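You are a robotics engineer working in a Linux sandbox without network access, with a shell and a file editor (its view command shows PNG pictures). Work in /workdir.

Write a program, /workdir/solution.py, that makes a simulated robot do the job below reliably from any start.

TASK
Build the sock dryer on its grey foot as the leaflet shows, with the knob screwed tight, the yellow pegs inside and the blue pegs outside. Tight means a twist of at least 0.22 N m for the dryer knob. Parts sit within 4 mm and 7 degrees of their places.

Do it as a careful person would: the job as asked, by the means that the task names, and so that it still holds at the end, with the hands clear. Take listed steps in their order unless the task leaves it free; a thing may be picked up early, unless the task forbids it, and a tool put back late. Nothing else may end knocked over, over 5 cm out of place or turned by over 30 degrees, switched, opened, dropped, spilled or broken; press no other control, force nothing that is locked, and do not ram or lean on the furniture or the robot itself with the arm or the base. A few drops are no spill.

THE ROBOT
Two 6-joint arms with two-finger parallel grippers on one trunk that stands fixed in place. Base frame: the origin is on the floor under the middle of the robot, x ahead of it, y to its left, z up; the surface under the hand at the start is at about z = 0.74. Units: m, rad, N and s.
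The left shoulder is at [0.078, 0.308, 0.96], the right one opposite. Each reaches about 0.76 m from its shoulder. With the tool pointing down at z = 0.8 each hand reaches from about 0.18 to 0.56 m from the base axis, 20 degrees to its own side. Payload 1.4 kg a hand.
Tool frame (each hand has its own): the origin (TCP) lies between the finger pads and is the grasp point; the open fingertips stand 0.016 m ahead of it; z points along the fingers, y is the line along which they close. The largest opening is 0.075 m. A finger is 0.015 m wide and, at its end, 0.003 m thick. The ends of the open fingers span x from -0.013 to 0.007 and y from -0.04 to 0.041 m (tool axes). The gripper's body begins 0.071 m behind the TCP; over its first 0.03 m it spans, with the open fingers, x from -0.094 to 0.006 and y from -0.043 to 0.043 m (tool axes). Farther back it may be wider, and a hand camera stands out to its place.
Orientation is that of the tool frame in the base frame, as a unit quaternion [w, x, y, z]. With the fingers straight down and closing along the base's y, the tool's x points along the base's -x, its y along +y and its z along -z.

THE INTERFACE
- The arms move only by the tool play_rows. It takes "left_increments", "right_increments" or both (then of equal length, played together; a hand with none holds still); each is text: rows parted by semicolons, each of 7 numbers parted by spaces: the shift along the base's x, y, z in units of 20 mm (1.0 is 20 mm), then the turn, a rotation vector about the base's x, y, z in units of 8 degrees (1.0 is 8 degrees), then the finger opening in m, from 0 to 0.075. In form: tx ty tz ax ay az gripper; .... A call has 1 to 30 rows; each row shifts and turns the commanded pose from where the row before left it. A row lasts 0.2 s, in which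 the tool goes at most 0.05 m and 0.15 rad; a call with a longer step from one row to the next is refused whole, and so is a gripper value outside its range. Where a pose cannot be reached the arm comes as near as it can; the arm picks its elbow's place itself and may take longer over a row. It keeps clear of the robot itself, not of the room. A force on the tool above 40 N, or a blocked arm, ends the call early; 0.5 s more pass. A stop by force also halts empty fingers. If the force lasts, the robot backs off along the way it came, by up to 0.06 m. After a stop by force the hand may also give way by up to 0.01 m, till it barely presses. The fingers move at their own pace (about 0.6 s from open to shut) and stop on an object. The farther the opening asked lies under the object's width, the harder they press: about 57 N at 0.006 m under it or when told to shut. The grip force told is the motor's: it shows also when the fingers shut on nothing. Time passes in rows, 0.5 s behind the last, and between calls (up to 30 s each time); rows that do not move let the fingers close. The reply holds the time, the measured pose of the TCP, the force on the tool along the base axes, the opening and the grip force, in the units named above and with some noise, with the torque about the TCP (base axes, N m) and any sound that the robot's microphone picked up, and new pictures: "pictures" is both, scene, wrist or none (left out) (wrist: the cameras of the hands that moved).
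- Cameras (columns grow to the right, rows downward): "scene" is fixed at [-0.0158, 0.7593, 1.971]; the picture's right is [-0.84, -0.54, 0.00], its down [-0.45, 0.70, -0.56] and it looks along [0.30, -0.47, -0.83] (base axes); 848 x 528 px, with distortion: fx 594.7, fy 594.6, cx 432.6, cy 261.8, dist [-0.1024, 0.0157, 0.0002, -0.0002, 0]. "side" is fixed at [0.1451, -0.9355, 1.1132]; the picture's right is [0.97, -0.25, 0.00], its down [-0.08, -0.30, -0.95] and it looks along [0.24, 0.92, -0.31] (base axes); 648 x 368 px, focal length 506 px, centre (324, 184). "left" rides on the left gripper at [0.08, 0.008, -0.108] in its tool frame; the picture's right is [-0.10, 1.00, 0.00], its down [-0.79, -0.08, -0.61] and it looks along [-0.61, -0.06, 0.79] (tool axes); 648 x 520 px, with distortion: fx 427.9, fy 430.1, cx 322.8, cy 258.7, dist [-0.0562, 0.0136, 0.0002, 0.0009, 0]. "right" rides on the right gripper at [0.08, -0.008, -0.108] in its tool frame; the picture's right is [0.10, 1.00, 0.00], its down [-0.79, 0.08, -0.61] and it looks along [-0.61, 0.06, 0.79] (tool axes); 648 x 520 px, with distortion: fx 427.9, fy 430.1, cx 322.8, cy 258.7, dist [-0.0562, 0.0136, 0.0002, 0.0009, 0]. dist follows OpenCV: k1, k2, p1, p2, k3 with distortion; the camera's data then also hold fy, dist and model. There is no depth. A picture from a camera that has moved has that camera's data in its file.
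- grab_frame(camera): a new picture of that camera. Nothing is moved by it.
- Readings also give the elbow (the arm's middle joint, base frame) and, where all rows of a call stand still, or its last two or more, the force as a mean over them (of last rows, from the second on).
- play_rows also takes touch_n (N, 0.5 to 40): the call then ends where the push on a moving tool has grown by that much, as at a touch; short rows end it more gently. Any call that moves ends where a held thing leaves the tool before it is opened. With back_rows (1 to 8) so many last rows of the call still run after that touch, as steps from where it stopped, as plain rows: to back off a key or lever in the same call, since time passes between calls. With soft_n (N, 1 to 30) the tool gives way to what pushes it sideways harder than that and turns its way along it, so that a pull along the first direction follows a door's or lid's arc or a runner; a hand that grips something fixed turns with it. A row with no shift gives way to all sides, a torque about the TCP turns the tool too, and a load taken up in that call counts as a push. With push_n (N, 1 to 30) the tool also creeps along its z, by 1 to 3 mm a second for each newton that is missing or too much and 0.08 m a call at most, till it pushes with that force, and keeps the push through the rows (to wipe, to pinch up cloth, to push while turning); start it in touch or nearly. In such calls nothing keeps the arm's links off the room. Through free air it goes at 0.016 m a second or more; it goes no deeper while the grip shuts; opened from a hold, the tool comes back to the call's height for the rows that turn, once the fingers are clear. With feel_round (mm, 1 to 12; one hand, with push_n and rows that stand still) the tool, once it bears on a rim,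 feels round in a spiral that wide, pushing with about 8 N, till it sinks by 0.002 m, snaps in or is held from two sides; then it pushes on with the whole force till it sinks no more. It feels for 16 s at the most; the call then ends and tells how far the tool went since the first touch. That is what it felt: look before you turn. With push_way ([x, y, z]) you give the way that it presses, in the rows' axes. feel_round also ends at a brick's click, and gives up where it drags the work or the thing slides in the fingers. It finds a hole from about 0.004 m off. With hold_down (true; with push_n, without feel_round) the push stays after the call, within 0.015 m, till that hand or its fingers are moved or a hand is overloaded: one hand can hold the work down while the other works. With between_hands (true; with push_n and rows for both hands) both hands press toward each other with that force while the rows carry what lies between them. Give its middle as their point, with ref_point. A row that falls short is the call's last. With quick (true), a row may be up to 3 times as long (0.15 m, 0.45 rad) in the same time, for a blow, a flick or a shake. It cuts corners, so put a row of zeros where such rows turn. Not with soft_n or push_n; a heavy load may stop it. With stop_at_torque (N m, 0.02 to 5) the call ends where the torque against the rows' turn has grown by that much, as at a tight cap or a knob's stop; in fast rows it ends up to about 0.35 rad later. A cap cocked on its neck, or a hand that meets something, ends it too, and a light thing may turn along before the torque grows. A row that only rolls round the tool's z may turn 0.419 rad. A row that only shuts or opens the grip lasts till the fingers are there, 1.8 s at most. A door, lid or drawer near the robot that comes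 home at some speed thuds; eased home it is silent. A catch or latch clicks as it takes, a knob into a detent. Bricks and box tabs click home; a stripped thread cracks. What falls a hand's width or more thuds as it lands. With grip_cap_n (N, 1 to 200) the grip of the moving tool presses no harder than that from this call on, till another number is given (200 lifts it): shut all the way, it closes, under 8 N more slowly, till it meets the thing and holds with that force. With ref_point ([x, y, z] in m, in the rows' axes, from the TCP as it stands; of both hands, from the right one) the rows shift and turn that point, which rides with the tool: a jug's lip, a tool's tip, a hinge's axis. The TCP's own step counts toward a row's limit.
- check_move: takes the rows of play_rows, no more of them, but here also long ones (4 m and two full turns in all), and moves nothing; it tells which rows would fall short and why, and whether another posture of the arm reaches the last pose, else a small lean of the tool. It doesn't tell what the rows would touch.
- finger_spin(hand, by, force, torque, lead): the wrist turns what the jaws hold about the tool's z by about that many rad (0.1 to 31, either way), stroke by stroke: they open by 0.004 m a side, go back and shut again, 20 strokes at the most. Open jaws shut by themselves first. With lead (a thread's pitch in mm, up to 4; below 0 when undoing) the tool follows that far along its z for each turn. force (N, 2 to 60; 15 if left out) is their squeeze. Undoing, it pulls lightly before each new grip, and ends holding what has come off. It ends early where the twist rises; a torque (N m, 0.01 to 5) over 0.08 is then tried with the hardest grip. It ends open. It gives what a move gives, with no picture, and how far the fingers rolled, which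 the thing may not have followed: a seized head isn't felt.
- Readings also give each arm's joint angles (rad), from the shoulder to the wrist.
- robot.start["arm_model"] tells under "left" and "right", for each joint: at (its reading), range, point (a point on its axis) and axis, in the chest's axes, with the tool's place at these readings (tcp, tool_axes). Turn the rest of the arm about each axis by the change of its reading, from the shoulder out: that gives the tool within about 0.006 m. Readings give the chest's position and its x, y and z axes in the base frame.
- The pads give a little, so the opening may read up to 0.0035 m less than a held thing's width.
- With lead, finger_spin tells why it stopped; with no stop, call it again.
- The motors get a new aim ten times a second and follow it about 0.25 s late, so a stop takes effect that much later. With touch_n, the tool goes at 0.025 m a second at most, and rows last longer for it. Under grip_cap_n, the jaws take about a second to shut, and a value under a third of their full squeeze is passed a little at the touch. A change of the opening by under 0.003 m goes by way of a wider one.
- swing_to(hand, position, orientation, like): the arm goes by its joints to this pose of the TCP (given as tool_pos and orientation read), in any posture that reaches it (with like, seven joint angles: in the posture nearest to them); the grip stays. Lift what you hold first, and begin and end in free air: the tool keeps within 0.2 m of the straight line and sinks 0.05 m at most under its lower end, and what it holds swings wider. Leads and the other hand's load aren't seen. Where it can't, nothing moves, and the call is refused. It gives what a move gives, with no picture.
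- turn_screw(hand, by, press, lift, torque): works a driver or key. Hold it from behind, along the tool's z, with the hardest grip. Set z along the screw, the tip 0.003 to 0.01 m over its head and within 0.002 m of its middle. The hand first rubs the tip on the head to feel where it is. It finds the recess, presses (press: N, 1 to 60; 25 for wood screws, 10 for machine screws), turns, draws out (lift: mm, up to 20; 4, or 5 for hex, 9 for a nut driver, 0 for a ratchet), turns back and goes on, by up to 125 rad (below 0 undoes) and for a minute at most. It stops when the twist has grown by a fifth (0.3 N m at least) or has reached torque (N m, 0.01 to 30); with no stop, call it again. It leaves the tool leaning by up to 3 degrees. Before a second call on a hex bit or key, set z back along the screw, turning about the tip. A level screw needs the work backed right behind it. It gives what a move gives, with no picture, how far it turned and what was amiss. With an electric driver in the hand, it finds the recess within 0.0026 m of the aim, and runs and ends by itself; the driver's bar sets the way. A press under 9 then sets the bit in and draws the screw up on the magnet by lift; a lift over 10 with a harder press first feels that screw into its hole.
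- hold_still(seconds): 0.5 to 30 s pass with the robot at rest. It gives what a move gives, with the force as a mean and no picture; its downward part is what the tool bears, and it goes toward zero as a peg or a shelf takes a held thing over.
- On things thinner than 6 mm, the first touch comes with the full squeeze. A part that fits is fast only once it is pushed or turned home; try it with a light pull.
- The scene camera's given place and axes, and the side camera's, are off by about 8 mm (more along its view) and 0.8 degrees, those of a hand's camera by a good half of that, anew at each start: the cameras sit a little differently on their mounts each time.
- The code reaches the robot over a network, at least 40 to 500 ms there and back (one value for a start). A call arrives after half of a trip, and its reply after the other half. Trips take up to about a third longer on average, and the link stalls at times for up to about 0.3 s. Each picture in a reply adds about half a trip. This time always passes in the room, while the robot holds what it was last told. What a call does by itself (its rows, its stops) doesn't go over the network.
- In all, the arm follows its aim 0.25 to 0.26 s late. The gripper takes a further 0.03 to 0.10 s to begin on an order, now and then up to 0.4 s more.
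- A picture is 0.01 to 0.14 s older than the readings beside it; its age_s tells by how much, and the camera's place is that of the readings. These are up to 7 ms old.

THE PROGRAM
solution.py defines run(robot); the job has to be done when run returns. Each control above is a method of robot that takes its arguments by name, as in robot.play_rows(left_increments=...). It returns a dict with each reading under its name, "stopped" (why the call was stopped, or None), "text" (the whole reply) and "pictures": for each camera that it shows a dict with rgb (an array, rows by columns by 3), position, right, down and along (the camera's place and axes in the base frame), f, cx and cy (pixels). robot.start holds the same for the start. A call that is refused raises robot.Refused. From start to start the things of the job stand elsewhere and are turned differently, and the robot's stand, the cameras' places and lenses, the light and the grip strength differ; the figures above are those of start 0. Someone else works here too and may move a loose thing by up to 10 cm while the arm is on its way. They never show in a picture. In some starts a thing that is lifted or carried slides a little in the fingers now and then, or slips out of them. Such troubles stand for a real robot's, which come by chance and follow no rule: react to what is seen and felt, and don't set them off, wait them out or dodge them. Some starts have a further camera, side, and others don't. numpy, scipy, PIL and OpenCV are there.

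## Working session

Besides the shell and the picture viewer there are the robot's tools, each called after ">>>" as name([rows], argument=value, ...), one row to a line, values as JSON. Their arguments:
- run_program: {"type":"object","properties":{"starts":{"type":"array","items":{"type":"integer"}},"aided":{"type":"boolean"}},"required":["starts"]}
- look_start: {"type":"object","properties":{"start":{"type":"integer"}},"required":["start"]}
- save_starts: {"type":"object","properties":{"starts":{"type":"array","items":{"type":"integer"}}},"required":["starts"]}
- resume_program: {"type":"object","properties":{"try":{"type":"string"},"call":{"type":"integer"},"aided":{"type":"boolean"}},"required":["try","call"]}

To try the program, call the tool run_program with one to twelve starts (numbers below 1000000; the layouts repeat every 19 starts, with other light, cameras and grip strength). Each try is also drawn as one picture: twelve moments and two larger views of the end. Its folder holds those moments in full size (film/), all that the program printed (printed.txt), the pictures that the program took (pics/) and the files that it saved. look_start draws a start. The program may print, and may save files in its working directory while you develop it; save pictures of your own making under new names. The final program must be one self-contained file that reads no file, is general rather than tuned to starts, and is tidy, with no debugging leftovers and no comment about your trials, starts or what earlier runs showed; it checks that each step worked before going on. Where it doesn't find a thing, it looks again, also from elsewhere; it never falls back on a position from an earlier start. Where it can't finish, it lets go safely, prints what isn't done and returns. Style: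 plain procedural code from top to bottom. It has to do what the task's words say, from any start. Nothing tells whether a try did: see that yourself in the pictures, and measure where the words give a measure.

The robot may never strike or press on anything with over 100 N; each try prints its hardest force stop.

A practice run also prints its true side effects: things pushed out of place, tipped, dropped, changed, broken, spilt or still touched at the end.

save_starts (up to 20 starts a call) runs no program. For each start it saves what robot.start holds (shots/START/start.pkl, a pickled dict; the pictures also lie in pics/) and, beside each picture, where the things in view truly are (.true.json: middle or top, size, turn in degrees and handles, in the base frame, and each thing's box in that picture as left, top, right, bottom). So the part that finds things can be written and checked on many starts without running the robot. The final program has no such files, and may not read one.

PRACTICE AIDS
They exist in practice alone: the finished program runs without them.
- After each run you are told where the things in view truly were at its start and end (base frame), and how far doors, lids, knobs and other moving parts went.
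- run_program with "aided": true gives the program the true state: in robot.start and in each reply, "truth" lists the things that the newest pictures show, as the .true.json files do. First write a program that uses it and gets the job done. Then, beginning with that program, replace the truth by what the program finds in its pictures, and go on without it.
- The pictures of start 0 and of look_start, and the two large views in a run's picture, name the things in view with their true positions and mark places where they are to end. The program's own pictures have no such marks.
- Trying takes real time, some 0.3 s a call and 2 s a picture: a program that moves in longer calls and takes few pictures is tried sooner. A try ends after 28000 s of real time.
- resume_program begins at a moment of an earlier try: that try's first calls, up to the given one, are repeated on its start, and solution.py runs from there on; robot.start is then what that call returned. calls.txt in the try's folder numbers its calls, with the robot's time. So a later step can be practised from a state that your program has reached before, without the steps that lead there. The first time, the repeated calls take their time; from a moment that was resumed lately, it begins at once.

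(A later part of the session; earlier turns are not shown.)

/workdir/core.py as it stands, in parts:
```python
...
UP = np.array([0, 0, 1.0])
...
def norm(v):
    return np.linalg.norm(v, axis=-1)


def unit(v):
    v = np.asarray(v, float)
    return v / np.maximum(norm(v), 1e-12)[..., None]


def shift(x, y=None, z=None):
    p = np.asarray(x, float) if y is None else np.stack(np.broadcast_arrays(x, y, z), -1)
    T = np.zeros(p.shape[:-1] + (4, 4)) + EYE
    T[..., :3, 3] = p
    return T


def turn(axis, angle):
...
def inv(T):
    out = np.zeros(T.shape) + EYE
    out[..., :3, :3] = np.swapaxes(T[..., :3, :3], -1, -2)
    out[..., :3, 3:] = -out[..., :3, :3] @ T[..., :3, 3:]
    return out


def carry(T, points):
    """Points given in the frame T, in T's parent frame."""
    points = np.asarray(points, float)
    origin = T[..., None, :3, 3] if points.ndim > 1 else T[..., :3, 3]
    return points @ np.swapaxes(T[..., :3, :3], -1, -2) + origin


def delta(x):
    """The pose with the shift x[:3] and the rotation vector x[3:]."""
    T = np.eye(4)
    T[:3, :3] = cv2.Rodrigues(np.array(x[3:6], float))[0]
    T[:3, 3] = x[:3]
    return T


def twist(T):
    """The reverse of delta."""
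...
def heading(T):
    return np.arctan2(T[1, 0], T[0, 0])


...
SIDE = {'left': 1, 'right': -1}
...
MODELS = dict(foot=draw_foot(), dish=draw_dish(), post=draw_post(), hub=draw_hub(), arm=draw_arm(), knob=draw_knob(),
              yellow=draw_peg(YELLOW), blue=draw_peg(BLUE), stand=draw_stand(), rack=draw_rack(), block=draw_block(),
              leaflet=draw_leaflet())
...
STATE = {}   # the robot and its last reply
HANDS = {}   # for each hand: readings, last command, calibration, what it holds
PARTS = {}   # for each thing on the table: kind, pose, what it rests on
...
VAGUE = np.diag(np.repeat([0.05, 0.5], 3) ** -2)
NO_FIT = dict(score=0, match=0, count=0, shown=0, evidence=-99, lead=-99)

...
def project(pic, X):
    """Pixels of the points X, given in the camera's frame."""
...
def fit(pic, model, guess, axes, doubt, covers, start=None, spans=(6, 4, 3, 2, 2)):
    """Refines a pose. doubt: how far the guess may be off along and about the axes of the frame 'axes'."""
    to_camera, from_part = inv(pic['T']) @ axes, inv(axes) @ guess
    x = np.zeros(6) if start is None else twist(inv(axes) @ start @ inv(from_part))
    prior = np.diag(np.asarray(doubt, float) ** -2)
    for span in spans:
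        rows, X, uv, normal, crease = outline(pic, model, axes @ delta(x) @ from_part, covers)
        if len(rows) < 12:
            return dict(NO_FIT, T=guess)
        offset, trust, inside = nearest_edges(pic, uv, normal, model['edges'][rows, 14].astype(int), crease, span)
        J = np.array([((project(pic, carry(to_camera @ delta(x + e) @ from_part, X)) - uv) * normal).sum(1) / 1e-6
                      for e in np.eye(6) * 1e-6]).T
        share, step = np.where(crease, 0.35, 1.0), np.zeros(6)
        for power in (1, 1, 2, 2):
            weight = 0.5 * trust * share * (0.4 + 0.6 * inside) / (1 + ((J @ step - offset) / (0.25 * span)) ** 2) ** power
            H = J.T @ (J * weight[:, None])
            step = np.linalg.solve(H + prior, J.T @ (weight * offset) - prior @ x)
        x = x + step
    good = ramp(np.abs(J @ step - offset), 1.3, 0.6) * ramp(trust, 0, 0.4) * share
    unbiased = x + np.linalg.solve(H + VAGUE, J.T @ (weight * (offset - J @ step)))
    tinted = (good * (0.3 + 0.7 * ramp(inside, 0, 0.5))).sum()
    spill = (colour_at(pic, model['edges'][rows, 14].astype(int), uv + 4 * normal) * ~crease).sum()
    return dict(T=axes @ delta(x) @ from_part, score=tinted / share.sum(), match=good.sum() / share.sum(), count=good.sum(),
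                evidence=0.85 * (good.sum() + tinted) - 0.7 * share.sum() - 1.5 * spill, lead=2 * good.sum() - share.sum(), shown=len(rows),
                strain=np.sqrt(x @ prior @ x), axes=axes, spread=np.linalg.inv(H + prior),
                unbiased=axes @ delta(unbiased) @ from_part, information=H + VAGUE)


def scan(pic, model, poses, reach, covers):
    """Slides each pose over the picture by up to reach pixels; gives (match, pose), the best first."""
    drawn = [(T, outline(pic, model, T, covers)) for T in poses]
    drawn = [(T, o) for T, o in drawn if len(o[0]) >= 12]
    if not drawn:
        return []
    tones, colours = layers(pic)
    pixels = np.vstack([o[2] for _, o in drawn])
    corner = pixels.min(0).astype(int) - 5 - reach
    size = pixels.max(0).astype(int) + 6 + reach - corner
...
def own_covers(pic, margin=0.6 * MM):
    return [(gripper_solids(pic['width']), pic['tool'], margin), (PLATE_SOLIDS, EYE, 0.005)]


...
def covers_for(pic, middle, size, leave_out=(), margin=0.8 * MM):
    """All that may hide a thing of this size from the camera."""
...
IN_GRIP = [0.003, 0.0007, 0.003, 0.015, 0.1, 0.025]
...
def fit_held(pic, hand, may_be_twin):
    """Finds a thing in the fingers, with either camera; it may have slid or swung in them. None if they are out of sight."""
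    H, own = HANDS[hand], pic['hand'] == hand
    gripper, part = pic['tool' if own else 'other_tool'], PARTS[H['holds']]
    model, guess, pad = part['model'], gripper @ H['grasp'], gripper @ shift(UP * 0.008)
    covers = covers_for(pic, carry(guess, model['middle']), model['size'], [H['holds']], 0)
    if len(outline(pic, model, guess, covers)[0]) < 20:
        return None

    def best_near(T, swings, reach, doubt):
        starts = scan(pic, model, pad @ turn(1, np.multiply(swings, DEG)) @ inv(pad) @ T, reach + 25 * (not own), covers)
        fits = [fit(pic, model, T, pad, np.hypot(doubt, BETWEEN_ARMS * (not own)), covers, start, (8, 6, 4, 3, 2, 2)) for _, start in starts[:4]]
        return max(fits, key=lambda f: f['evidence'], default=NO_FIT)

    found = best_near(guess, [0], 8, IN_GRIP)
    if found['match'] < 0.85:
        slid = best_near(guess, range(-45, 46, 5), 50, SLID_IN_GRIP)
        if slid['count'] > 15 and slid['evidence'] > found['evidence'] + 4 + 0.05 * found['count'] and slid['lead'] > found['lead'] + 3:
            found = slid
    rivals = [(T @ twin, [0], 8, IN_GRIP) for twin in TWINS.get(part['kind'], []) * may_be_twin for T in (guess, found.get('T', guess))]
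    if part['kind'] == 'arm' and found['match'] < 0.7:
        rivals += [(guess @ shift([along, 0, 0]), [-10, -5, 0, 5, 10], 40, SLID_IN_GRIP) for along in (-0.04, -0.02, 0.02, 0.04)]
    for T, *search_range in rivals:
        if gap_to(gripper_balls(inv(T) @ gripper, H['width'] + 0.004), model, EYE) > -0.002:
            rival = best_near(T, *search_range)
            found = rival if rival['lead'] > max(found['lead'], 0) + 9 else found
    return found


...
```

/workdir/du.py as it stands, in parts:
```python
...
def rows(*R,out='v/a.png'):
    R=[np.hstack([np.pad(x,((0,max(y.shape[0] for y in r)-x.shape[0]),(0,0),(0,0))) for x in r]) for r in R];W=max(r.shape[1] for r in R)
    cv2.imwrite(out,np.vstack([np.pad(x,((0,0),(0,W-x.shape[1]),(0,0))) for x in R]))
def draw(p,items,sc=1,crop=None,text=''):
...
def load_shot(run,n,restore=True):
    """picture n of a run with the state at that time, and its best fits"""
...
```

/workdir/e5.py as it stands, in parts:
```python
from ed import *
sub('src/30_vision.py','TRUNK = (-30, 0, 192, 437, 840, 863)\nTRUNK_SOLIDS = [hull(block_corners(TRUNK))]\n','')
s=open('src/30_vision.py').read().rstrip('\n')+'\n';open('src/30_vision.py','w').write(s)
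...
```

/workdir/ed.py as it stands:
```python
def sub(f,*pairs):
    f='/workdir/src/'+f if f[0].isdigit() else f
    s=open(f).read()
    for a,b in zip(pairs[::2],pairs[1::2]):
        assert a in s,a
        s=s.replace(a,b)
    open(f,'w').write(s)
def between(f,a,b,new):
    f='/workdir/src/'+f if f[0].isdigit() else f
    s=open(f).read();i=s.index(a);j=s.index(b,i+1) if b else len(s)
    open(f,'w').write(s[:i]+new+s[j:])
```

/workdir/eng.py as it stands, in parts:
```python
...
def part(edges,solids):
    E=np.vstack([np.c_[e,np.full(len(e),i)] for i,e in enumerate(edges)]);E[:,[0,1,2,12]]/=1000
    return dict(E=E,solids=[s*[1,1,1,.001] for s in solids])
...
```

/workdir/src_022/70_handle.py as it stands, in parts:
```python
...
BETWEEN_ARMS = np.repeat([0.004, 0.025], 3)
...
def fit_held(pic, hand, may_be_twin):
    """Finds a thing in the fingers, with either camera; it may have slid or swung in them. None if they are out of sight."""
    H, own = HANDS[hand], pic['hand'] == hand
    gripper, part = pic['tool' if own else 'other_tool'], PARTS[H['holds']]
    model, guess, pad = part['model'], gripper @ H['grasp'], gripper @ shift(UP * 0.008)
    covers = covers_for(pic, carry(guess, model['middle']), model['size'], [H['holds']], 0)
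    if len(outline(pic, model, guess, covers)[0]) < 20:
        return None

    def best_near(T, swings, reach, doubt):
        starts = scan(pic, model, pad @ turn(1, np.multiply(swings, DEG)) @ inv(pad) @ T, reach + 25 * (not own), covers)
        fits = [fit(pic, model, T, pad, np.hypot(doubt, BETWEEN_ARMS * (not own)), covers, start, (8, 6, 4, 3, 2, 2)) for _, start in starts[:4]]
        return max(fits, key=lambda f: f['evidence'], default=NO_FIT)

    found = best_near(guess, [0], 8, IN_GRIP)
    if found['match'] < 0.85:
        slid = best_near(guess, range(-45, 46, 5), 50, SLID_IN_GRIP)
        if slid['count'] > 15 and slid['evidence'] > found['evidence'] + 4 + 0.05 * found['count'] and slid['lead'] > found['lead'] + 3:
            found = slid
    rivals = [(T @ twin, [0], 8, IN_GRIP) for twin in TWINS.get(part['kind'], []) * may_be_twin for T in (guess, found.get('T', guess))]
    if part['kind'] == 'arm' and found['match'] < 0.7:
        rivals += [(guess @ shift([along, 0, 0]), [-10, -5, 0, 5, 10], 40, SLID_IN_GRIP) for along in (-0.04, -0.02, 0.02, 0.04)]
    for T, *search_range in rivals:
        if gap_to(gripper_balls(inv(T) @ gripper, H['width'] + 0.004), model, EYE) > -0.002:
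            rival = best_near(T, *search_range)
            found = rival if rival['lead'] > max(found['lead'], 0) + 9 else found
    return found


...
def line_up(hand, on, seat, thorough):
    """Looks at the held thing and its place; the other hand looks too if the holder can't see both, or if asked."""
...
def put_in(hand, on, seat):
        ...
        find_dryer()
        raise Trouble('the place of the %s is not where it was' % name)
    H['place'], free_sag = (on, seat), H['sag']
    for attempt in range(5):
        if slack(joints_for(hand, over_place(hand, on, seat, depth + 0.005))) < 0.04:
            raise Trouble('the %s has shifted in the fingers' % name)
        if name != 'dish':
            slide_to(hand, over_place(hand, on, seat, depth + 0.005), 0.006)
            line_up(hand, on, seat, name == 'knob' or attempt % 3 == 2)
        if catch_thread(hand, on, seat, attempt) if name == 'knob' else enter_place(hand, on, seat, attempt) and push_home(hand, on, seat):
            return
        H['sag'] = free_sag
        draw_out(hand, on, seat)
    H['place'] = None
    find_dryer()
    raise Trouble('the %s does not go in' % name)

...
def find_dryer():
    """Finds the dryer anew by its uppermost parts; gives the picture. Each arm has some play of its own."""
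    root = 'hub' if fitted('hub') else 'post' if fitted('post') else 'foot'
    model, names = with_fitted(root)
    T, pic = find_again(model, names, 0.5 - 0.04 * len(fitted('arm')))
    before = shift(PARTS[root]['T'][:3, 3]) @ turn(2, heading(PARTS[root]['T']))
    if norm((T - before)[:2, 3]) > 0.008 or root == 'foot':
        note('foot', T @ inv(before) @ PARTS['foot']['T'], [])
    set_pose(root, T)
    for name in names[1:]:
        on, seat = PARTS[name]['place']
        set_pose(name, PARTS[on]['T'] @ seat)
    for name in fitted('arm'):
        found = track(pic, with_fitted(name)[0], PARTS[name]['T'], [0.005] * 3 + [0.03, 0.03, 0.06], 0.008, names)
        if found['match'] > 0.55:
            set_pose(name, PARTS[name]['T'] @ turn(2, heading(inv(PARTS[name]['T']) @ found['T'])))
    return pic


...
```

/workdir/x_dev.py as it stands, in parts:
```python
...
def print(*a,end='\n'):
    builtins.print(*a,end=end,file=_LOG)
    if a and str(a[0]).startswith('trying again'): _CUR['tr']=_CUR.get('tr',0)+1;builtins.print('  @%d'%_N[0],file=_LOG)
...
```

View /workdir/v/a.png

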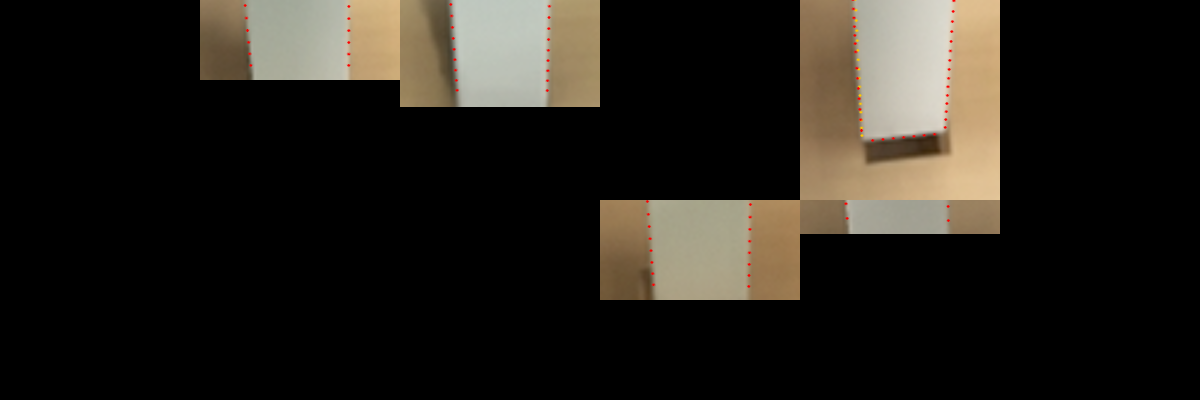

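```bash
cd /workdir && cat > t71.py <<'E'
from du import *
new=MODELS['post'];E=new['edges'];ring=(np.abs(E[:,2]-.002)<1e-6)&(np.abs(E[:,5])<1e-6);old=dict(new,edges=E[~ring])
IM=[]
for n in (88,90,101,120,133,152):
    out=[]
    for m in (old,new):
        p,_=load_shot('022_start74',n);h='left';PARTS['post']['model']=m;g=p['tool']@HANDS[h]['grasp'];F=fit_held(p,h,False)
        out.append('%s m%d'%(((F['T']-g)[:3,3]*1e3).round(1),F['match']*100))
        im=draw(p,[(m,F['T'],own_covers(p))],4);u=project(p,carry(inv(p['T']),F['T'][:3,3]));u=(np.array(im.shape[1::-1])-u*4).astype(int);IM.append(np.pad(im,((100,100),(100,100),(0,0)))[u[1]:u[1]+200,u[0]:u[0]+200])
    print(n,*out)
rows(IM[::2],IM[1::2])
E
python t71.py
```

```text
88 [-0.   2.4  0.4] m85 [-0.1  1.7  9.4] m85
90 [ 0.   0.4 -0.1] m86 [-0.4 -3.5  1.2] m80
101 [-0.2  0.2 -0. ] m88 [-0.6 -3.7  1.6] m83
120 [-0.2  0.1  0.1] m86 [-0.6 -3.7  1.7] m83
133 [-0.1  0.8  0.8] m89 [-0.5 -3.9  1.6] m84
152 [-0.  -0.5  0.3] m89 [-0.4 -4.5  1.6] m84
```

View /workdir/v/a.png

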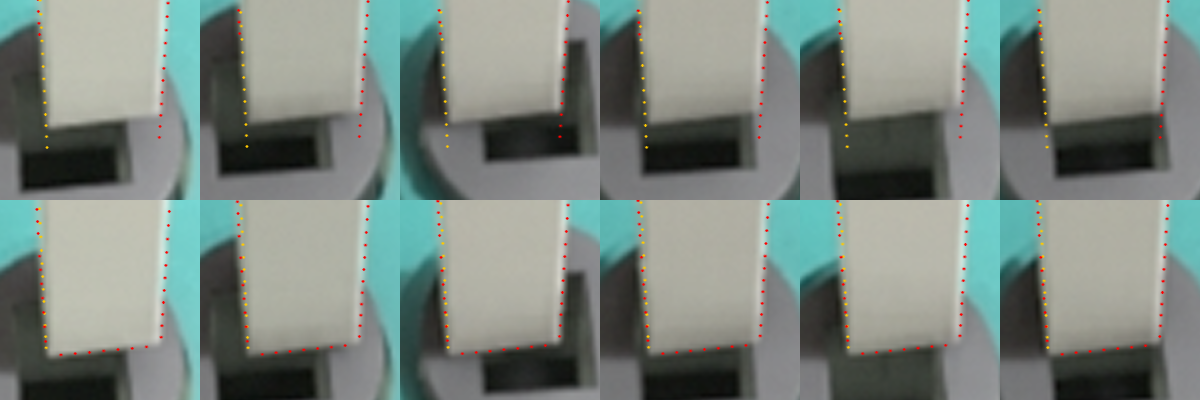

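```bash
cd /workdir && python - <<'E'
from ed import sub
sub('src/70_handle.py',"""    before = shift(PARTS[root]['T'][:3, 3]) @ turn(2, heading(PARTS[root]['T']))
    if norm((T - before)""","""    before = shift(PARTS[root]['T'][:3, 3]) @ turn(2, heading(PARTS[root]['T']))
    if root == 'foot' and unit(carry(T, UP * 0.05) - pic['T'][:3, 3])[2] > -0.5:   # a flat view doesn't show how the socket is turned
        T = T @ turn(2, heading(before) - heading(T))
    if norm((T - before)""","line_up(hand, on, seat, name == 'knob' or attempt % 3 == 2)","line_up(hand, on, seat, name in ('post', 'knob') or attempt % 3 == 2)")
E
grep -B14 -A8 'not seen in its place' runs/022_start79/log.txt | cut -c1-170; echo ------; grep -B42 -A14 'arm2 does not go in' runs/022_start74/log.txt | cut -c1-170
```

```text
  peck arm3 l [-0.4 -0.3 22.7]    [ 0.3  0.  11.7] [ 1. -0.  1.]
  push    [ 1.2 -1.8  1.2] [-1.  1.  2.]
  sway 3    [ 2.5 -0.8  1. ] [ 1. -2.  4.]  SLID arm3 [ 31.   0. -13.   0.  -7.   1.] 68
    align l 68 37 n7 22 n9 20 n9 57 n17   home [-14.5  -1.1 -20.5]
    check arm3 unseen
    check arm3 unseen
    check arm3 unseen
    check arm3 unseen
  again hub 51 [13.9  1.   0.   0.   0.   0.4]
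    check arm3 unseen
    check arm3 unseen
    check arm3 unseen
    check arm3 57 85 [-0.  -0.2 -2.8]
trying again: the arm3 was not seen in its place
  @306
== step knob 1 call 306 pics 80 cpu 122
take knob left 1.0
    align l 83 12 n6 89 n77 96 n92 92 n21 0 n0 [-2.4 -1.  -7.4 -0.2  0.1 -0.2]
    align l 80 82 n28 83 n72 93 n88 92 n38 0 n0 [ 0.6 -0.3 -0.8 -0.2  0.  -0. ]
    align r 89 80 n26 40 n11 76 n75 87 n86 87 n80 [-0.3  0.   1.3  0.4 -0.9  0.6]

  peck knob l [-0.5  0.2 12.6]    [ 2.2 -0.5  5.2] [ 0. -2.  8.]    align l 82 80 n22 88 n43 86 n12 94 n84 95 n67 [-1.7  1.2  0.6 -0.7 -0.7 -2.6]
------
    align l 94 92 n35 83 n68 [-0.3 -0.1  0.3  0.4 -0.1  0.2]

  peck arm0 l [ 2.  -0.9 22.8]    [-2.7  1.2 22.7] [ 1. -2.  8.]
  sway 2    [-1.1  2.8 22.3] [ 0. -1.  2.]    [-3.   3.8 22.7] [ 0. -2.  6.]
  out    [-0.4  0.6 27.7] [-1.  1. -1.]    align l 92 95 n37 83 n68 [ 0.  -0.1  0.   0.2 -0.1  0.1]

  peck arm0 l [-0.3  0.4 23.4]    [-2.1  2.  22.6] [-0. -2.  6.]
  sway 2    [-0.3  1.3 22.1] [-0.  2.  3.]    [-3.   2.9 22.7] [ 0. -1.  6.]
  out    [-0.6  0.9 27.7] [-2.  3. -2.]    align l 93 94 n35 87 n71 [-0.  -0.1  0.1  0.2 -0.1  0.1]
    align r 88 79 n47 77 n78 [-2.4  0.1  2.1  0.2  0.2  0.4]

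  peck arm0 l [ 0.4  0.2 23. ]    [-2.5  1.3 20.6] [ 1. -1.  4.]
  sway 2    [ 2.5 -1.4 16.2] [-0.  2. -2.]    [ 0.1  0.6 10.7] [ 1. -3.  1.]
  push    [ 0.4 -0.2  0.8] [0. 1. 4.]    align l 92 82 n18 93 n70 [-0.  -0.7 -0.1  0.2 -0.   0.1]
  home [-0.1  0.3 -0.4]
    check arm0 76 60 [-0.2 -0.4 -6.2]
== step arm 3 call 582 pics 99 cpu 133
take arm2 right 1.1
  meet [5. 3. 2. 0. 1. 1.] 92
    align l 88 64 n25 60 n50 70 n24 [-3.  -0.5 -1.   0.3 -0.8  0.1]
    align l 84 87 n32 79 n65 67 n29 [-0.3 -0.5 -0.2  0.2 -0.5  0.3]

  peck arm2 l [-0.3  0.2 22.3]    [-1.7 -3.2 21.2] [ 1. -1.  4.]
  sway 2    [ 0.6  2.1 21. ] [ 2. -2.  4.]    [-3.4 -1.2 20.6] [ 1. -1.  6.]
  out    [-0.2 -0.4 29. ] [-2.  1. -3.]    align l 89 95 n39 90 n75 72 n25 [ 0.7  0.1 -0.3  0.1 -0.3  0.1]

  peck arm2 l [ 0.3 -0.4 22.6]    [-2.5 -2.9 21.3] [ 2. -0.  6.]
  sway 2    [-0.9  1.2 21.1] [1. 0. 4.]    [-4.7 -2.4 21.1] [ 0. -1.  7.]
  out    [-0.5  0.4 28.8] [-2.  2. -0.]    align l 94 97 n37 95 n78 71 n30 [ 0.4 -0.2 -0.   0.4 -0.2 -0.2]
    align r 82 85 n42 94 n93 87 n89 [-0.3  2.4  1.6  0.4  0.   0.1]

  peck arm2 l [ 0.6 -0.9 22.4]    [-2.9 -3.4 19.8] [ 2. -2.  6.]
  sway 2    [-1.2  1.  19.5] [ 1. -1.  3.]    [-3.4 -2.3 19.5] [ 1. -2.  5.]
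  out    [-0.7 -1.6 29. ] [-2.  2. -3.]    align l 93 94 n33 82 n68 81 n41 [-0.4 -0.3 -0.1  0.2 -0.2 -0.1]

  peck arm2 l [-0.2 -0.1 22.8]    [-2.1 -2.8 19.9] [ 1. -1.  5.]
  sway 2    [ 0.   0.5 19.7] [ 2. -0.  3.]    [-3.4 -2.1 19.4] [-1.  0.  3.]
  out    [ 0.2 -0.4 28.3] [-1.  3. -3.]    align l 95 95 n39 91 n76 75 n33 [ 0.6  0.3 -0.8  0.1 -0.1  0. ]

  peck arm2 l [-0.3 -0.7 23.8]    [-2.7 -3.5 20.7] [ 1. -1.  5.]
  sway 2    [ 0.4  0.6 20. ] [0. 0. 3.]    [-3.6 -2.7 20. ] [ 1. -1.  8.]
  out    [-0.3 -0.3 27.8] [-2.  1. -2.]  again hub 47 [ 0.8 -2.4  0.   0.   0.   0.3]
trying again: the arm2 does not go in
  @666
    align l 94 86 n35 79 n68 71 n23 [ 0.3  1.1 -1.   0.3 -0.7 -0.8]
    align l 92 90 n30 82 n67 70 n34 [-1.1 -1.2  0.4  0.7 -0.5  0.1]

  peck arm2 l [ 0.4  0.3 23. ]    [-3.  -3.1 21.7] [ 1. -2.  5.]
  sway 2    [-0.4  0.7 21.6] [ 1. -1.  3.]    [-4.4 -2.9 21.2] [ 2. -1.  7.]
  out    [-0.5  0.  28.6] [-2.  1. -2.]    align l 95 97 n38 92 n77 78 n30 [ 0.7  0.8 -0.1  0.2 -0.3  0. ]

  peck arm2 l [-0.5  0.1 23.5]    [-1.6 -2.  21.6] [ 0. -0.  6.]
  sway 2    [-0.8  1.1 21.6] [ 1. -2.  4.]    [-3.6 -1.5 21.8] [ 1. -2.  5.]
  out    [ 0.3 -0.1 27.7] [-2.  2. -1.]    align l 94 96 n36 83 n69 79 n39 [-0.7  0.2 -0.1  0.2 -0.3 -0. ]
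    align r 86 90 n37 96 n101 91 n93 [-0.6  2.7  1.7  0.3 -0.1  0.1]

  peck arm2 l [-0.  -0.2 22.6]    [ 0.5  1.  12.4] [ 2. -1. -0.]
```

```bash
cd /workdir && cat > t72.py <<'E'
import re,glob,sys,collections
C=collections.defaultdict(collections.Counter)
for f in sorted(glob.glob('runs/%s_start*/log.txt'%sys.argv[1])):
    for blk in open(f).read().split('== step ')[1:]:
        k=blk.split()[0]
        if k in('arm','yellow','blue','hub','dish','post','knob'):
            n=blk.count('  peck ');d=blk.count('  draw ');s=blk.count('sway 2 ')
            C[k][(n,'sway' if s else 'draw' if d else 'direct') if n==1 else (n,'')]+=1
for k,c in C.items(): print(k,sorted(c.items()))
E
python t72.py 022; python t72.py 021; grep -h -A1 SLID runs/022_start*/log.txt | grep -o 'SLID.*' | cut -c1-60 | awk '{print}' | tr '\n' ';' | cut -c1-3500; grep -c beside runs/022_start*/log.txt | tr '\n' ' '
```

```text
dish [((1, 'direct'), 3), ((1, 'draw'), 8), ((2, ''), 1)]
post [((1, 'direct'), 2), ((1, 'sway'), 4), ((2, ''), 5), ((21, ''), 1)]
hub [((1, 'direct'), 11), ((3, ''), 1)]
arm [((1, 'direct'), 34), ((1, 'sway'), 4), ((2, ''), 4), ((3, ''), 4), ((4, ''), 1), ((8, ''), 1)]
knob [((1, 'direct'), 12)]
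yellow [((1, 'direct'), 41), ((1, 'draw'), 7)]
blue [((1, 'direct'), 30), ((1, 'draw'), 18)]
dish [((1, 'direct'), 3), ((1, 'draw'), 9)]
post [((1, 'direct'), 7), ((1, 'sway'), 1), ((2, ''), 4)]
hub [((1, 'direct'), 11), ((1, 'sway'), 1)]
arm [((1, 'direct'), 37), ((1, 'sway'), 5), ((2, ''), 2), ((3, ''), 3), ((11, ''), 1)]
knob [((1, 'direct'), 11)]
yellow [((1, 'direct'), 27), ((1, 'draw'), 17)]
blue [((1, 'direct'), 31), ((1, 'draw'), 13)]
SLID arm3 [ 0. -0. -6. -0. -7.  1.] 72;SLID arm3 [-1.  0. -4. -0. -0. -0.] 79;SLID yellow1 [ 1.  0. -1. -0.  6.  0.] 75;SLID post [ 3.  0. 10. -0. -1.  0.] 91;SLID arm2 [ 33.  -0.   4.  -3.  -1. 179.] 86;SLID arm2 [ 35.  -0.   6. -32.   0. 176.] 100;SLID arm2 [ 5. -0.  1.  0. -0.  0.] 96;SLID arm2 [ 1. -0. -4. -0.  1. -0.] 88;SLID yellow0 [ 2. -0. -3.  0. -2.  0.] 83;SLID blue4 [ 4. -0. -5. -0. -3. -0.] 88;SLID post [ 3.  0. -5. -0. -0.  1.] 88;SLID arm0 [34.  0. 16. -1. -5. -0.] 85;SLID arm0 [ 3. -0. -2. -0.  8. -1.] 93;SLID arm0 [ 4.  1. -0.  0. -1.  0.] 87;SLID arm3 [ 3.  0. -4.  0.  0. -0.] 87;SLID arm0 [ 1. -0.  1. -1.  4. -1.] 84;SLID arm2 [-3.  0. -1.  0.  7.  1.] 77;SLID arm2 [-5.  0. -5.  0.  2. -0.] 73;SLID arm2 [-5. -0. -7.  0.  2.  1.] 82;SLID arm3 [ 1.  0.  8. -0.  5.  0.] 81;SLID knob [-1. -0.  2. -0. -5.  0.] 55;SLID yellow1 [ 1.  0. -3. -0.  6.  0.] 85;SLID blue2 [-2.  0.  4. -0.  1.  0.] 94;SLID blue4 [-4.  0.  6.  0.  5.  0.] 88;SLID arm1 [-1.  1.  3. -1.  3. -0.] 91;SLID blue2 [-5.  0. -0. -0.  3.  0.] 86;SLID arm3 [ 31.   0. -13.   0.  -7.   1.] 68;SLID yellow6 [ 3. -0. -4.  0. -0. -0.] 96;
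runs/022_start70/log.txt:0 runs/022_start71/log.txt:0 runs/022_start72/log.txt:0 runs/022_start73/log.txt:0 runs/022_start74/log.txt:0 runs/022_start75/log.txt:0 runs/022_start76/log.txt:0 runs/022_start77/log.txt:0 runs/022_start78/log.txt:0 runs/022_start79/log.txt:0 runs/022_start80/log.txt:0 runs/022_start81/log.txt:0 
```

```bash
cd /workdir && ls runs/022_start79/o0*.jpg | sed 's/.*o0//;s/.jpg//' | awk '$1>255 && $1<310' | tr '\n' ' '; cat > t73.py <<'E'
from du import *
import sys
run='022_start79'
for f in sorted(glob.glob('runs/'+run+'/f02[6-9]*.pkl')):
    n=int(f[-8:-4]);p,_=load_shot(run,n);h=p['hand']
    if HANDS[h]['holds']=='arm3':
        g=p['tool']@HANDS[h]['grasp'];F=fit_held(p,h,False);m=MODELS['arm'];cov=covers_for(p,carry(g,m['middle']),m['size'],['arm3'],0)
        F0=fit(p,m,g,p['tool']@shift(UP*.008),IN_GRIP,cov)
        print(n,(twist(inv(g)@F['T'])*[1e3,1e3,1e3,57,57,57]).round(),{k:round(float(F[k]),2) for k in('match','count','lead','evidence')},{k:round(float(F0[k]),2) for k in('match','count','lead','evidence')})
        last=[draw(p,[(m,F0['T'],cov)],1.2),draw(p,[(m,F['T'],cov)],1.2)]
rows(last)
E
python t73.py
```

```text
257 259 262 271 273 275 285 289 292 294 296 298 300 302 304 306 271 [ 1. -0.  0. -0.  0.  0.] {'match': 0.78, 'count': 38.71, 'lead': 27.67, 'evidence': 9.68} {'match': 0.78, 'count': 38.91, 'lead': 28.06, 'evidence': 9.95}
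273 [-0.  0.  0.  0.  0.  0.] {'match': 0.81, 'count': 39.28, 'lead': 29.81, 'evidence': -21.71} {'match': 0.8, 'count': 39.08, 'lead': 29.41, 'evidence': -22.08}
275 [ 0. -0. -0. -0. -0.  0.] {'match': 0.77, 'count': 32.64, 'lead': 22.94, 'evidence': -17.57} {'match': 0.76, 'count': 32.32, 'lead': 22.29, 'evidence': -18.13}
285 [-32.   1. -12.   0.  -7.  -1.] {'match': 0.69, 'count': 19.58, 'lead': 10.61, 'evidence': -6.97} {'match': 0.73, 'count': 15.49, 'lead': 9.73, 'evidence': -7.24}
```

View /workdir/v/a.png

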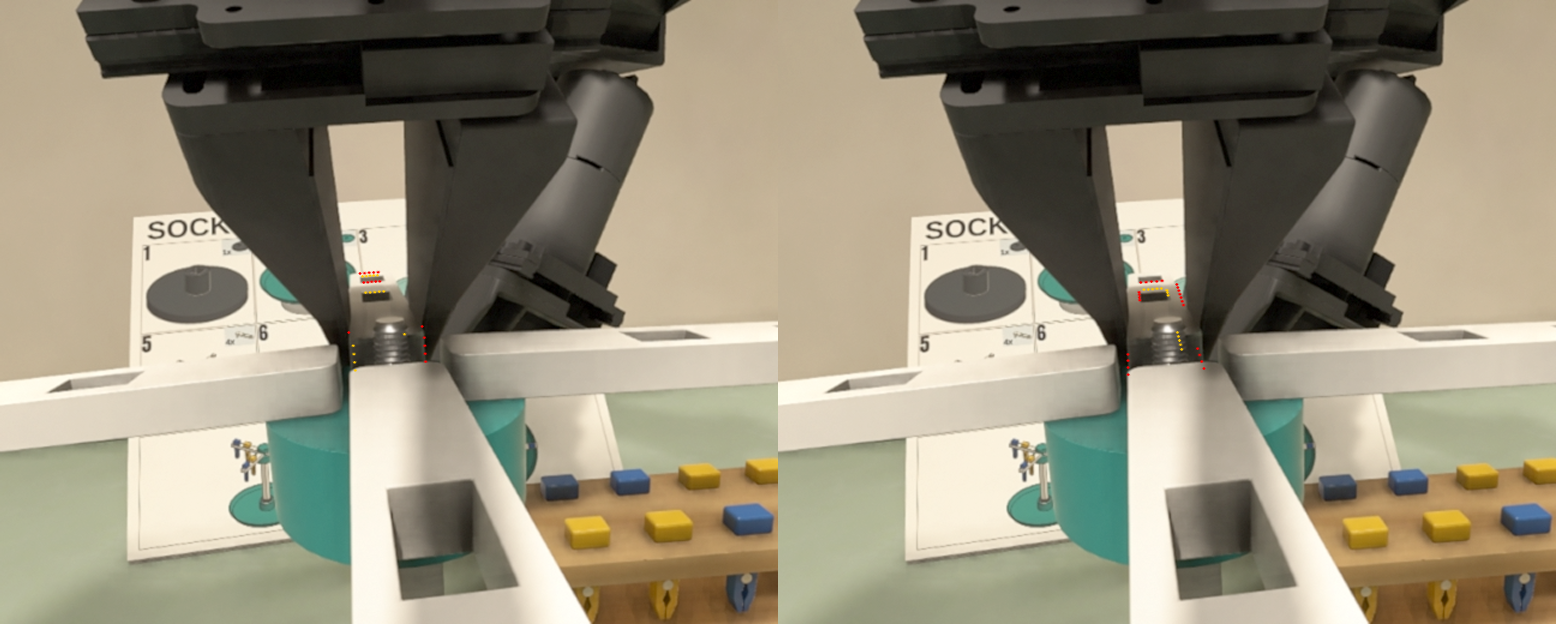

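```bash
cd /workdir && python - <<'E'
from ed import sub
sub('src/70_handle.py',"""        fits = [fit(pic, model, T, pad, np.hypot(doubt, BETWEEN_ARMS * (not own)), covers, start, (8, 6, 4, 3, 2, 2)) for _, start in starts[:4]]
        return max(fits, key=lambda f: f['evidence'], default=NO_FIT)
""","""        doubt = np.hypot(doubt, BETWEEN_ARMS * (not own))
        fits = [fit(pic, model, T, pad, doubt, covers, start, (8, 6, 4, 3, 2, 2)) for _, start in starts[:4]]
        return max([*fits, fit(pic, model, T, pad, doubt, covers)], key=lambda f: f['evidence'])
""","if part['kind'] == 'arm' and found['match'] < 0.7:","if part['kind'] == 'arm' and found['match'] < 0.7 and may_be_twin:",
"name in ('post', 'knob') or attempt % 3 == 2)","name in ('post', 'knob') or attempt > 0)")
E
python build.py x_dev.py; python t73.py; for s in 70 71 72 73 74 75; do grep -B6 'sits otherwise' runs/022_start$s/log.txt | grep -E 'take|meet|SLID|aside' | cut -c1-100; echo; done
```

```text
2790 lines
271 [ 1. -0.  0. -0.  0.  0.] {'match': 0.78, 'count': 38.91, 'lead': 28.06, 'evidence': 9.95} {'match': 0.78, 'count': 38.91, 'lead': 28.06, 'evidence': 9.95}
273 [-0.  0.  0.  0.  0.  0.] {'match': 0.81, 'count': 39.28, 'lead': 29.81, 'evidence': -21.71} {'match': 0.8, 'count': 39.08, 'lead': 29.41, 'evidence': -22.08}
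275 [ 0. -0. -0. -0. -0.  0.] {'match': 0.77, 'count': 32.64, 'lead': 22.94, 'evidence': -17.57} {'match': 0.76, 'count': 32.32, 'lead': 22.29, 'evidence': -18.13}
285 [-0. -0. -0.  0. -0.  0.] {'match': 0.73, 'count': 15.49, 'lead': 9.73, 'evidence': -7.24} {'match': 0.73, 'count': 15.49, 'lead': 9.73, 'evidence': -7.24}
take arm3 right 1.5
  meet [ 1. 12.  1.  0.  0.  0.] 83

take arm3 right 1.5
  SLID arm3 [ 0. -0. -6. -0. -7.  1.] 72
  meet [-2.  4.  1.  4. -1.  6.] 94

take arm2 left 1.2
  SLID arm2 [ 33.  -0.   4.  -3.  -1. 179.] 86
  meet [ -59.    0.   59.    0. -179.   -2.] 86

take arm2 right 1.3
  SLID arm2 [ 35.  -0.   6. -32.   0. 176.] 100
  meet [  31.    1.  -10.    3. -179.   -1.] 87

take arm0 right 1.0
  SLID arm0 [34.  0. 16. -1. -5. -0.] 85
  SLID arm0 [ 3. -0. -2. -0.  8. -1.] 93
  meet [ 41.   4. -16.  -0.   0.  -1.] 96

take arm2 left 2.4
  SLID arm2 [-3.  0. -1.  0.  7.  1.] 77
  meet [ -4. -10.   8.   5.   1.   4.] 84
  SLID arm2 [-5.  0. -5.  0.  2. -0.] 73
  meet [ -1. -10.   5.   2.   1.   1.] 83
```

```bash
cd /workdir && cat > t74.py <<'E'
from du import *
import sys
R=[]
for s,name in ((72,'arm2'),(73,'arm2'),(74,'arm0')):
    run='022_start%d'%s;prev=None
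    for f in sorted(glob.glob('runs/'+run+'/f0*.pkl')):
        D=pickle.load(open(f,'rb'));H,A=D['snap'];h=D['pic']['hand'];n=int(f[-8:-4])
        held=H[h]['holds']==name
        if held and not prev:
            p,_=load_shot(run,n);g=p['tool']@HANDS[h]['grasp'];F=fit_held(p,h,True);m=MODELS['arm'];cov=covers_for(p,carry(g,m['middle']),m['size'],[name],0)
            F0=fit(p,m,g,p['tool']@shift(UP*.008),IN_GRIP,cov)
            if F is not None:
                d=twist(inv(g)@F['T'])*[1e3,1e3,1e3,57,57,57]
                print(s,n,d.round(),{k:round(float(F[k]),2) for k in('match','count','lead','evidence')},{k:round(float(F0[k]),2) for k in('match','count','lead','evidence')})
                if norm(d)>20 or s==74: R.append([draw(p,[(m,F0['T'],cov)],1),draw(p,[(m,F['T'],cov)],1)])
        prev=any(H[k]['holds']==name for k in SIDE)
rows(*R[:3])
E
python t74.py
```

```text
72 44 [-1.  1. -0. -0. -0. -2.] {'match': 0.84, 'count': 39.38, 'lead': 32.11, 'evidence': 23.75} {'match': 0.84, 'count': 39.38, 'lead': 32.11, 'evidence': 23.75}
72 301 [ 95.  -2.  10.  -3. 179.  -1.] {'match': 0.87, 'count': 53.89, 'lead': 45.92, 'evidence': 43.81} {'match': 0.78, 'count': 50.61, 'lead': 36.41, 'evidence': 35.8}
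73 49 [-0.  1. -0.  0. -0. -0.] {'match': 0.96, 'count': 68.92, 'lead': 66.28, 'evidence': 61.07} {'match': 0.96, 'count': 68.92, 'lead': 66.28, 'evidence': 61.07}
73 296 [-1. -2.  0. -0.  0.  2.] {'match': 1.0, 'count': 57.2, 'lead': 57.2, 'evidence': 52.56} {'match': 1.0, 'count': 57.2, 'lead': 57.2, 'evidence': 52.56}
74 523 [-37.  -9.  -1.   1.  -0.   5.] {'match': 0.86, 'count': 50.9, 'lead': 42.6, 'evidence': 32.59} {'match': 0.69, 'count': 44.48, 'lead': 24.17, 'evidence': 24.26}
```

View /workdir/v/a.png

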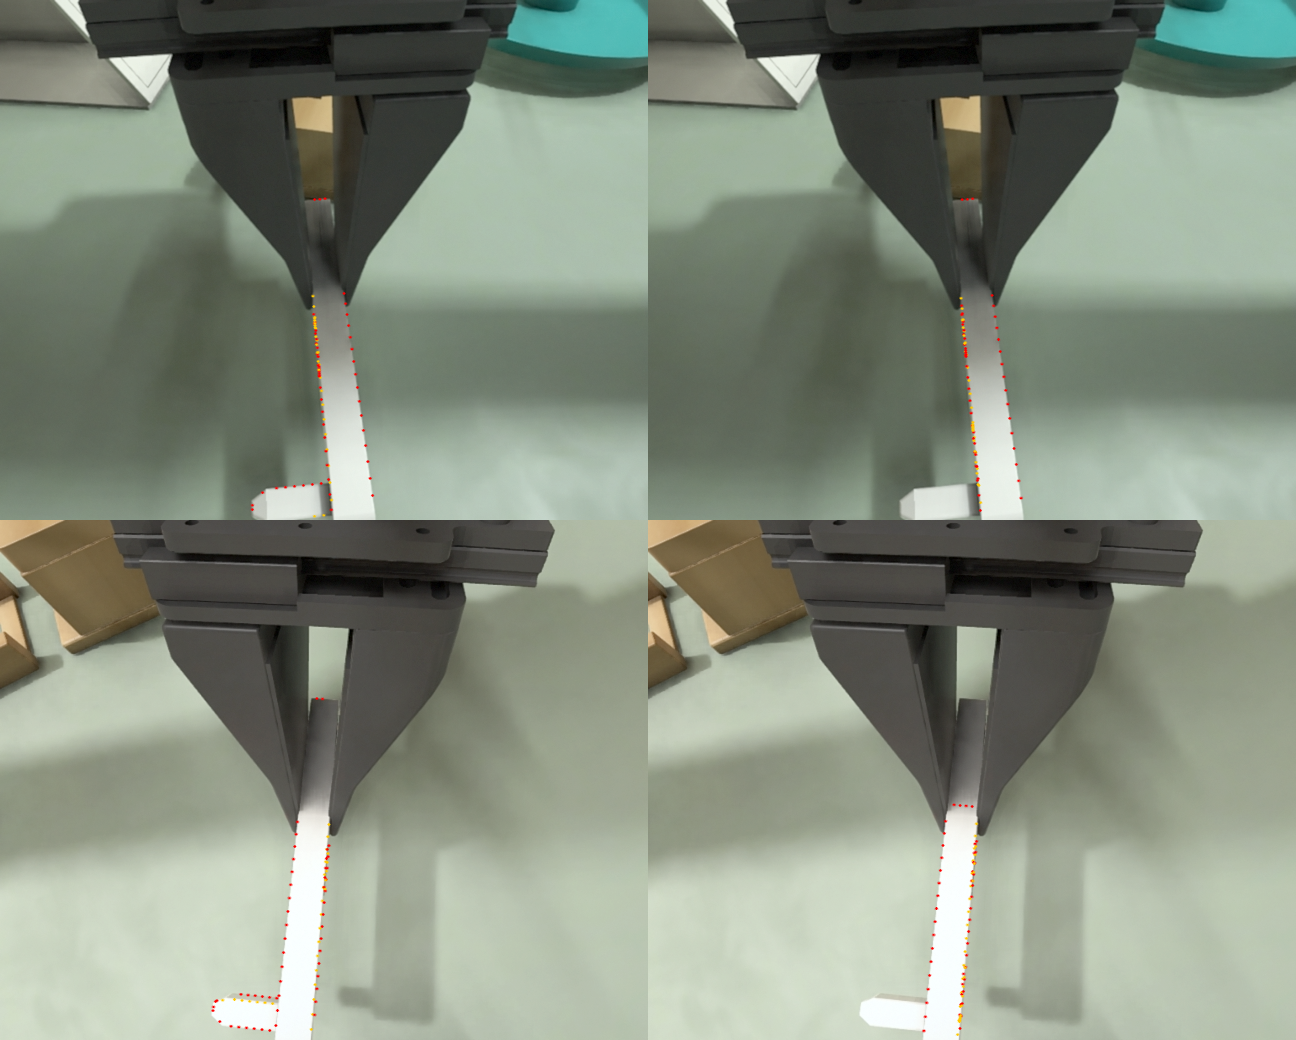

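```bash
cd /workdir && cp core.py core_old.py && python - <<'E'
from ed import sub
sub('src/30_vision.py',"NO_FIT = dict(score=0, match=0, count=0, shown=0, evidence=-99, lead=-99)",
"NO_FIT = dict(score=0, match=0, count=0, shown=0, evidence=-99, lead=-99, marks=np.zeros((0, 5)))",
"""                evidence=0.85 * (good.sum() + tinted) - 0.7 * share.sum() - 1.5 * spill, lead=2 * good.sum() - share.sum(), shown=len(rows),
                strain=np.sqrt(x @ prior @ x), axes=axes, spread=np.linalg.inv(H + prior),
                unbiased=axes @ delta(unbiased) @ from_part, information=H + VAGUE)
""","""                evidence=0.85 * (good.sum() + tinted) - 0.7 * share.sum() - 1.5 * spill, lead=2 * good.sum() - share.sum(),
                shown=len(rows), marks=np.c_[uv, normal, 2 * good - share], strain=np.sqrt(x @ prior @ x), axes=axes,
                spread=np.linalg.inv(H + prior), unbiased=axes @ delta(unbiased) @ from_part, information=H + VAGUE)


def advantage(a, b):
    \"\"\"How much better the picture bears out fit a than fit b, where their drawings differ.\"\"\"
    gains = []
    for own, other in ((a['marks'], b['marks']), (b['marks'], a['marks'])):
        apart = own[:, None, :2] - other[:, :2]
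        shared = (np.abs((apart * other[:, 2:4]).sum(2)) < 2.5) & (norm(apart) < 12) & (np.abs(own[:, 2:4] @ other[:, 2:4].T) > 0.9)
        gains.append(own[~shared.any(1), 4].sum())
    return gains[0] - gains[1]
""")
sub('src/70_handle.py',"and slid['lead'] > found['lead'] + 3:","and advantage(slid, found) > 3:",
"found = rival if rival['lead'] > max(found['lead'], 0) + 9 else found","found = rival if rival['lead'] > 9 and advantage(rival, found) > 7 else found")
E
python build.py x_dev.py; cat > t75.py <<'E'
from du import *
import sys,core_old
R=[];N=0
for d in sys.argv[2:]:
    run=d.split('/')[1];prev={h:None for h in SIDE}
    for f in sorted(glob.glob(d+'/f0*.pkl')):
        D=pickle.load(open(f,'rb'));H,A=D['snap'];c=D['pic']['hand'];n=int(f[-8:-4])
        for h in SIDE:
            name=H[h]['holds'];first=prev[h]!=name
            if c==h or not name: prev[h]=name
            if not name or (c!=h and not (name[:3] in D['fits'] and np.size(D['fits'][name[:3]]['doubt'])==6 and D['fits'][name[:3]]['doubt'][0]>.0045)): continue
            p,_=load_shot(run,n);tw=first or c!=h
            core_old.HANDS.update(HANDS);core_old.PARTS.clear();core_old.PARTS.update(PARTS);core_old.STATE.update(STATE)
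            a=core_old.fit_held(p,h,tw);b=fit_held(p,h,tw);N+=1
            if a is None: continue
            g=p['tool' if c==h else 'other_tool']@HANDS[h]['grasp'];u=[1e3,1e3,1e3,57,57,57];m=PARTS[name]['model']
            da,db=(twist(inv(g)@x['T'])*u for x in(a,b))
            if norm(da-db)>4:
                print(run,n,name,c==h,tw,da.round(),'%.2f'%a['match'],db.round(),'%.2f'%b['match'],'adv %.1f'%advantage(b,fit(p,m,a['T'],a['T'],[1e-5]*6,covers_for(p,carry(g,m['middle']),m['size'],[name],0),spans=(2,))),flush=True)
                cov=covers_for(p,carry(g,m['middle']),m['size'],[name],0);R.append(np.hstack([draw(p,[(m,x['T'],cov)],1,(150,200),'%s %d'%(run[-2:],n)) for x in(a,b)]))
print(N)
pickle.dump(R,open('v/r%s.pkl'%sys.argv[1],'wb'))
E
(OMP_NUM_THREADS=1 python t75.py 1 runs/022_start* > d1.txt 2>&1 & OMP_NUM_THREADS=1 python t75.py 2 runs/021_start* > d2.txt 2>&1; wait); cat d1.txt d2.txt
```

```text
2800 lines
022_start70 151 hub True False [ 0. -0.  0. -0. -0.  0.] 0.83 [-3.  2.  1. -1. -0.  0.] 0.69 adv 20.7
022_start72 301 arm2 True True [ 95.  -2.  10.  -3. 179.  -1.] 0.87 [ 0. -2. -0. -0. -0.  0.] 0.78 adv 8.6
022_start73 678 blue4 True False [ 5.  0.  3. -0.  3.  0.] 0.89 [ 1. -0.  0.  0.  1. -0.] 0.81 adv -1.4
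022_start74 343 post True False [-0. -2.  5. -1.  0.  0.] 0.88 [-0. -3.  1. -1.  0.  1.] 0.84 adv -3.1
022_start74 423 post True True [-0.  6. -6. -0. -0.  1.] 0.90 [-0.  9. -1.  3.  0.  1.] 0.77 adv 5.1
022_start74 523 arm0 True True [-37.  -9.  -1.   1.  -0.   5.] 0.86 [0. 1. 0. 0. 0. 0.] 0.69 adv 11.3
022_start74 528 arm0 True False [-2. 17.  1.  0.  1. -8.] 0.94 [-0.  6.  1. -0.  0. -3.] 0.71 adv -0.9
022_start75 295 arm2 True True [-2. -3. -0.  0. -1.  7.] 0.77 [-0. -0.  0. -0. -0.  3.] 0.68 adv -1.0
022_start75 303 arm2 True False [-5.  4.  0.  0.  0.  2.] 0.73 [-1.  1.  0.  0.  0.  3.] 0.67 adv -1.5
022_start75 308 arm2 True False [-5.  7. -1.  0. -1.  2.] 0.82 [-0.  2. -1. -0. -0.  2.] 0.67 adv -0.7
022_start76 347 knob True False [ 3.  2. -1.  2. -4. -0.] 0.56 [ 0.  0.  0.  1. -1. -0.] 0.48 adv 4.5
022_start76 505 yellow1 True False [ 0. -0. -0. -0.  3.  0.] 0.81 [-0. -0. -0.  0. -1.  0.] 0.78 adv 9.7
022_start77 496 yellow6 True False [-1.  0.  0.  0. -1. -0.] 0.85 [-7.  0. -3.  0. 20. -0.] 0.68 adv 3.8
897
021_start58 101 post True False [ 1. 10. -3.  4. -0. -1.] 0.79 [-1.  0. -0.  0.  0. -0.] 0.67 adv 3.1
021_start64 213 arm0 True False [10.  5.  1. -0.  1. -3.] 0.82 [ 0.  6.  1.  0.  1. -3.] 0.73 adv 0.0
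021_start66 253 arm3 True True [  95.    0.   10.    3. -179.   -3.] 0.98 [ 0. -1.  0.  1.  0.  1.] 0.80 adv 5.5
840
```

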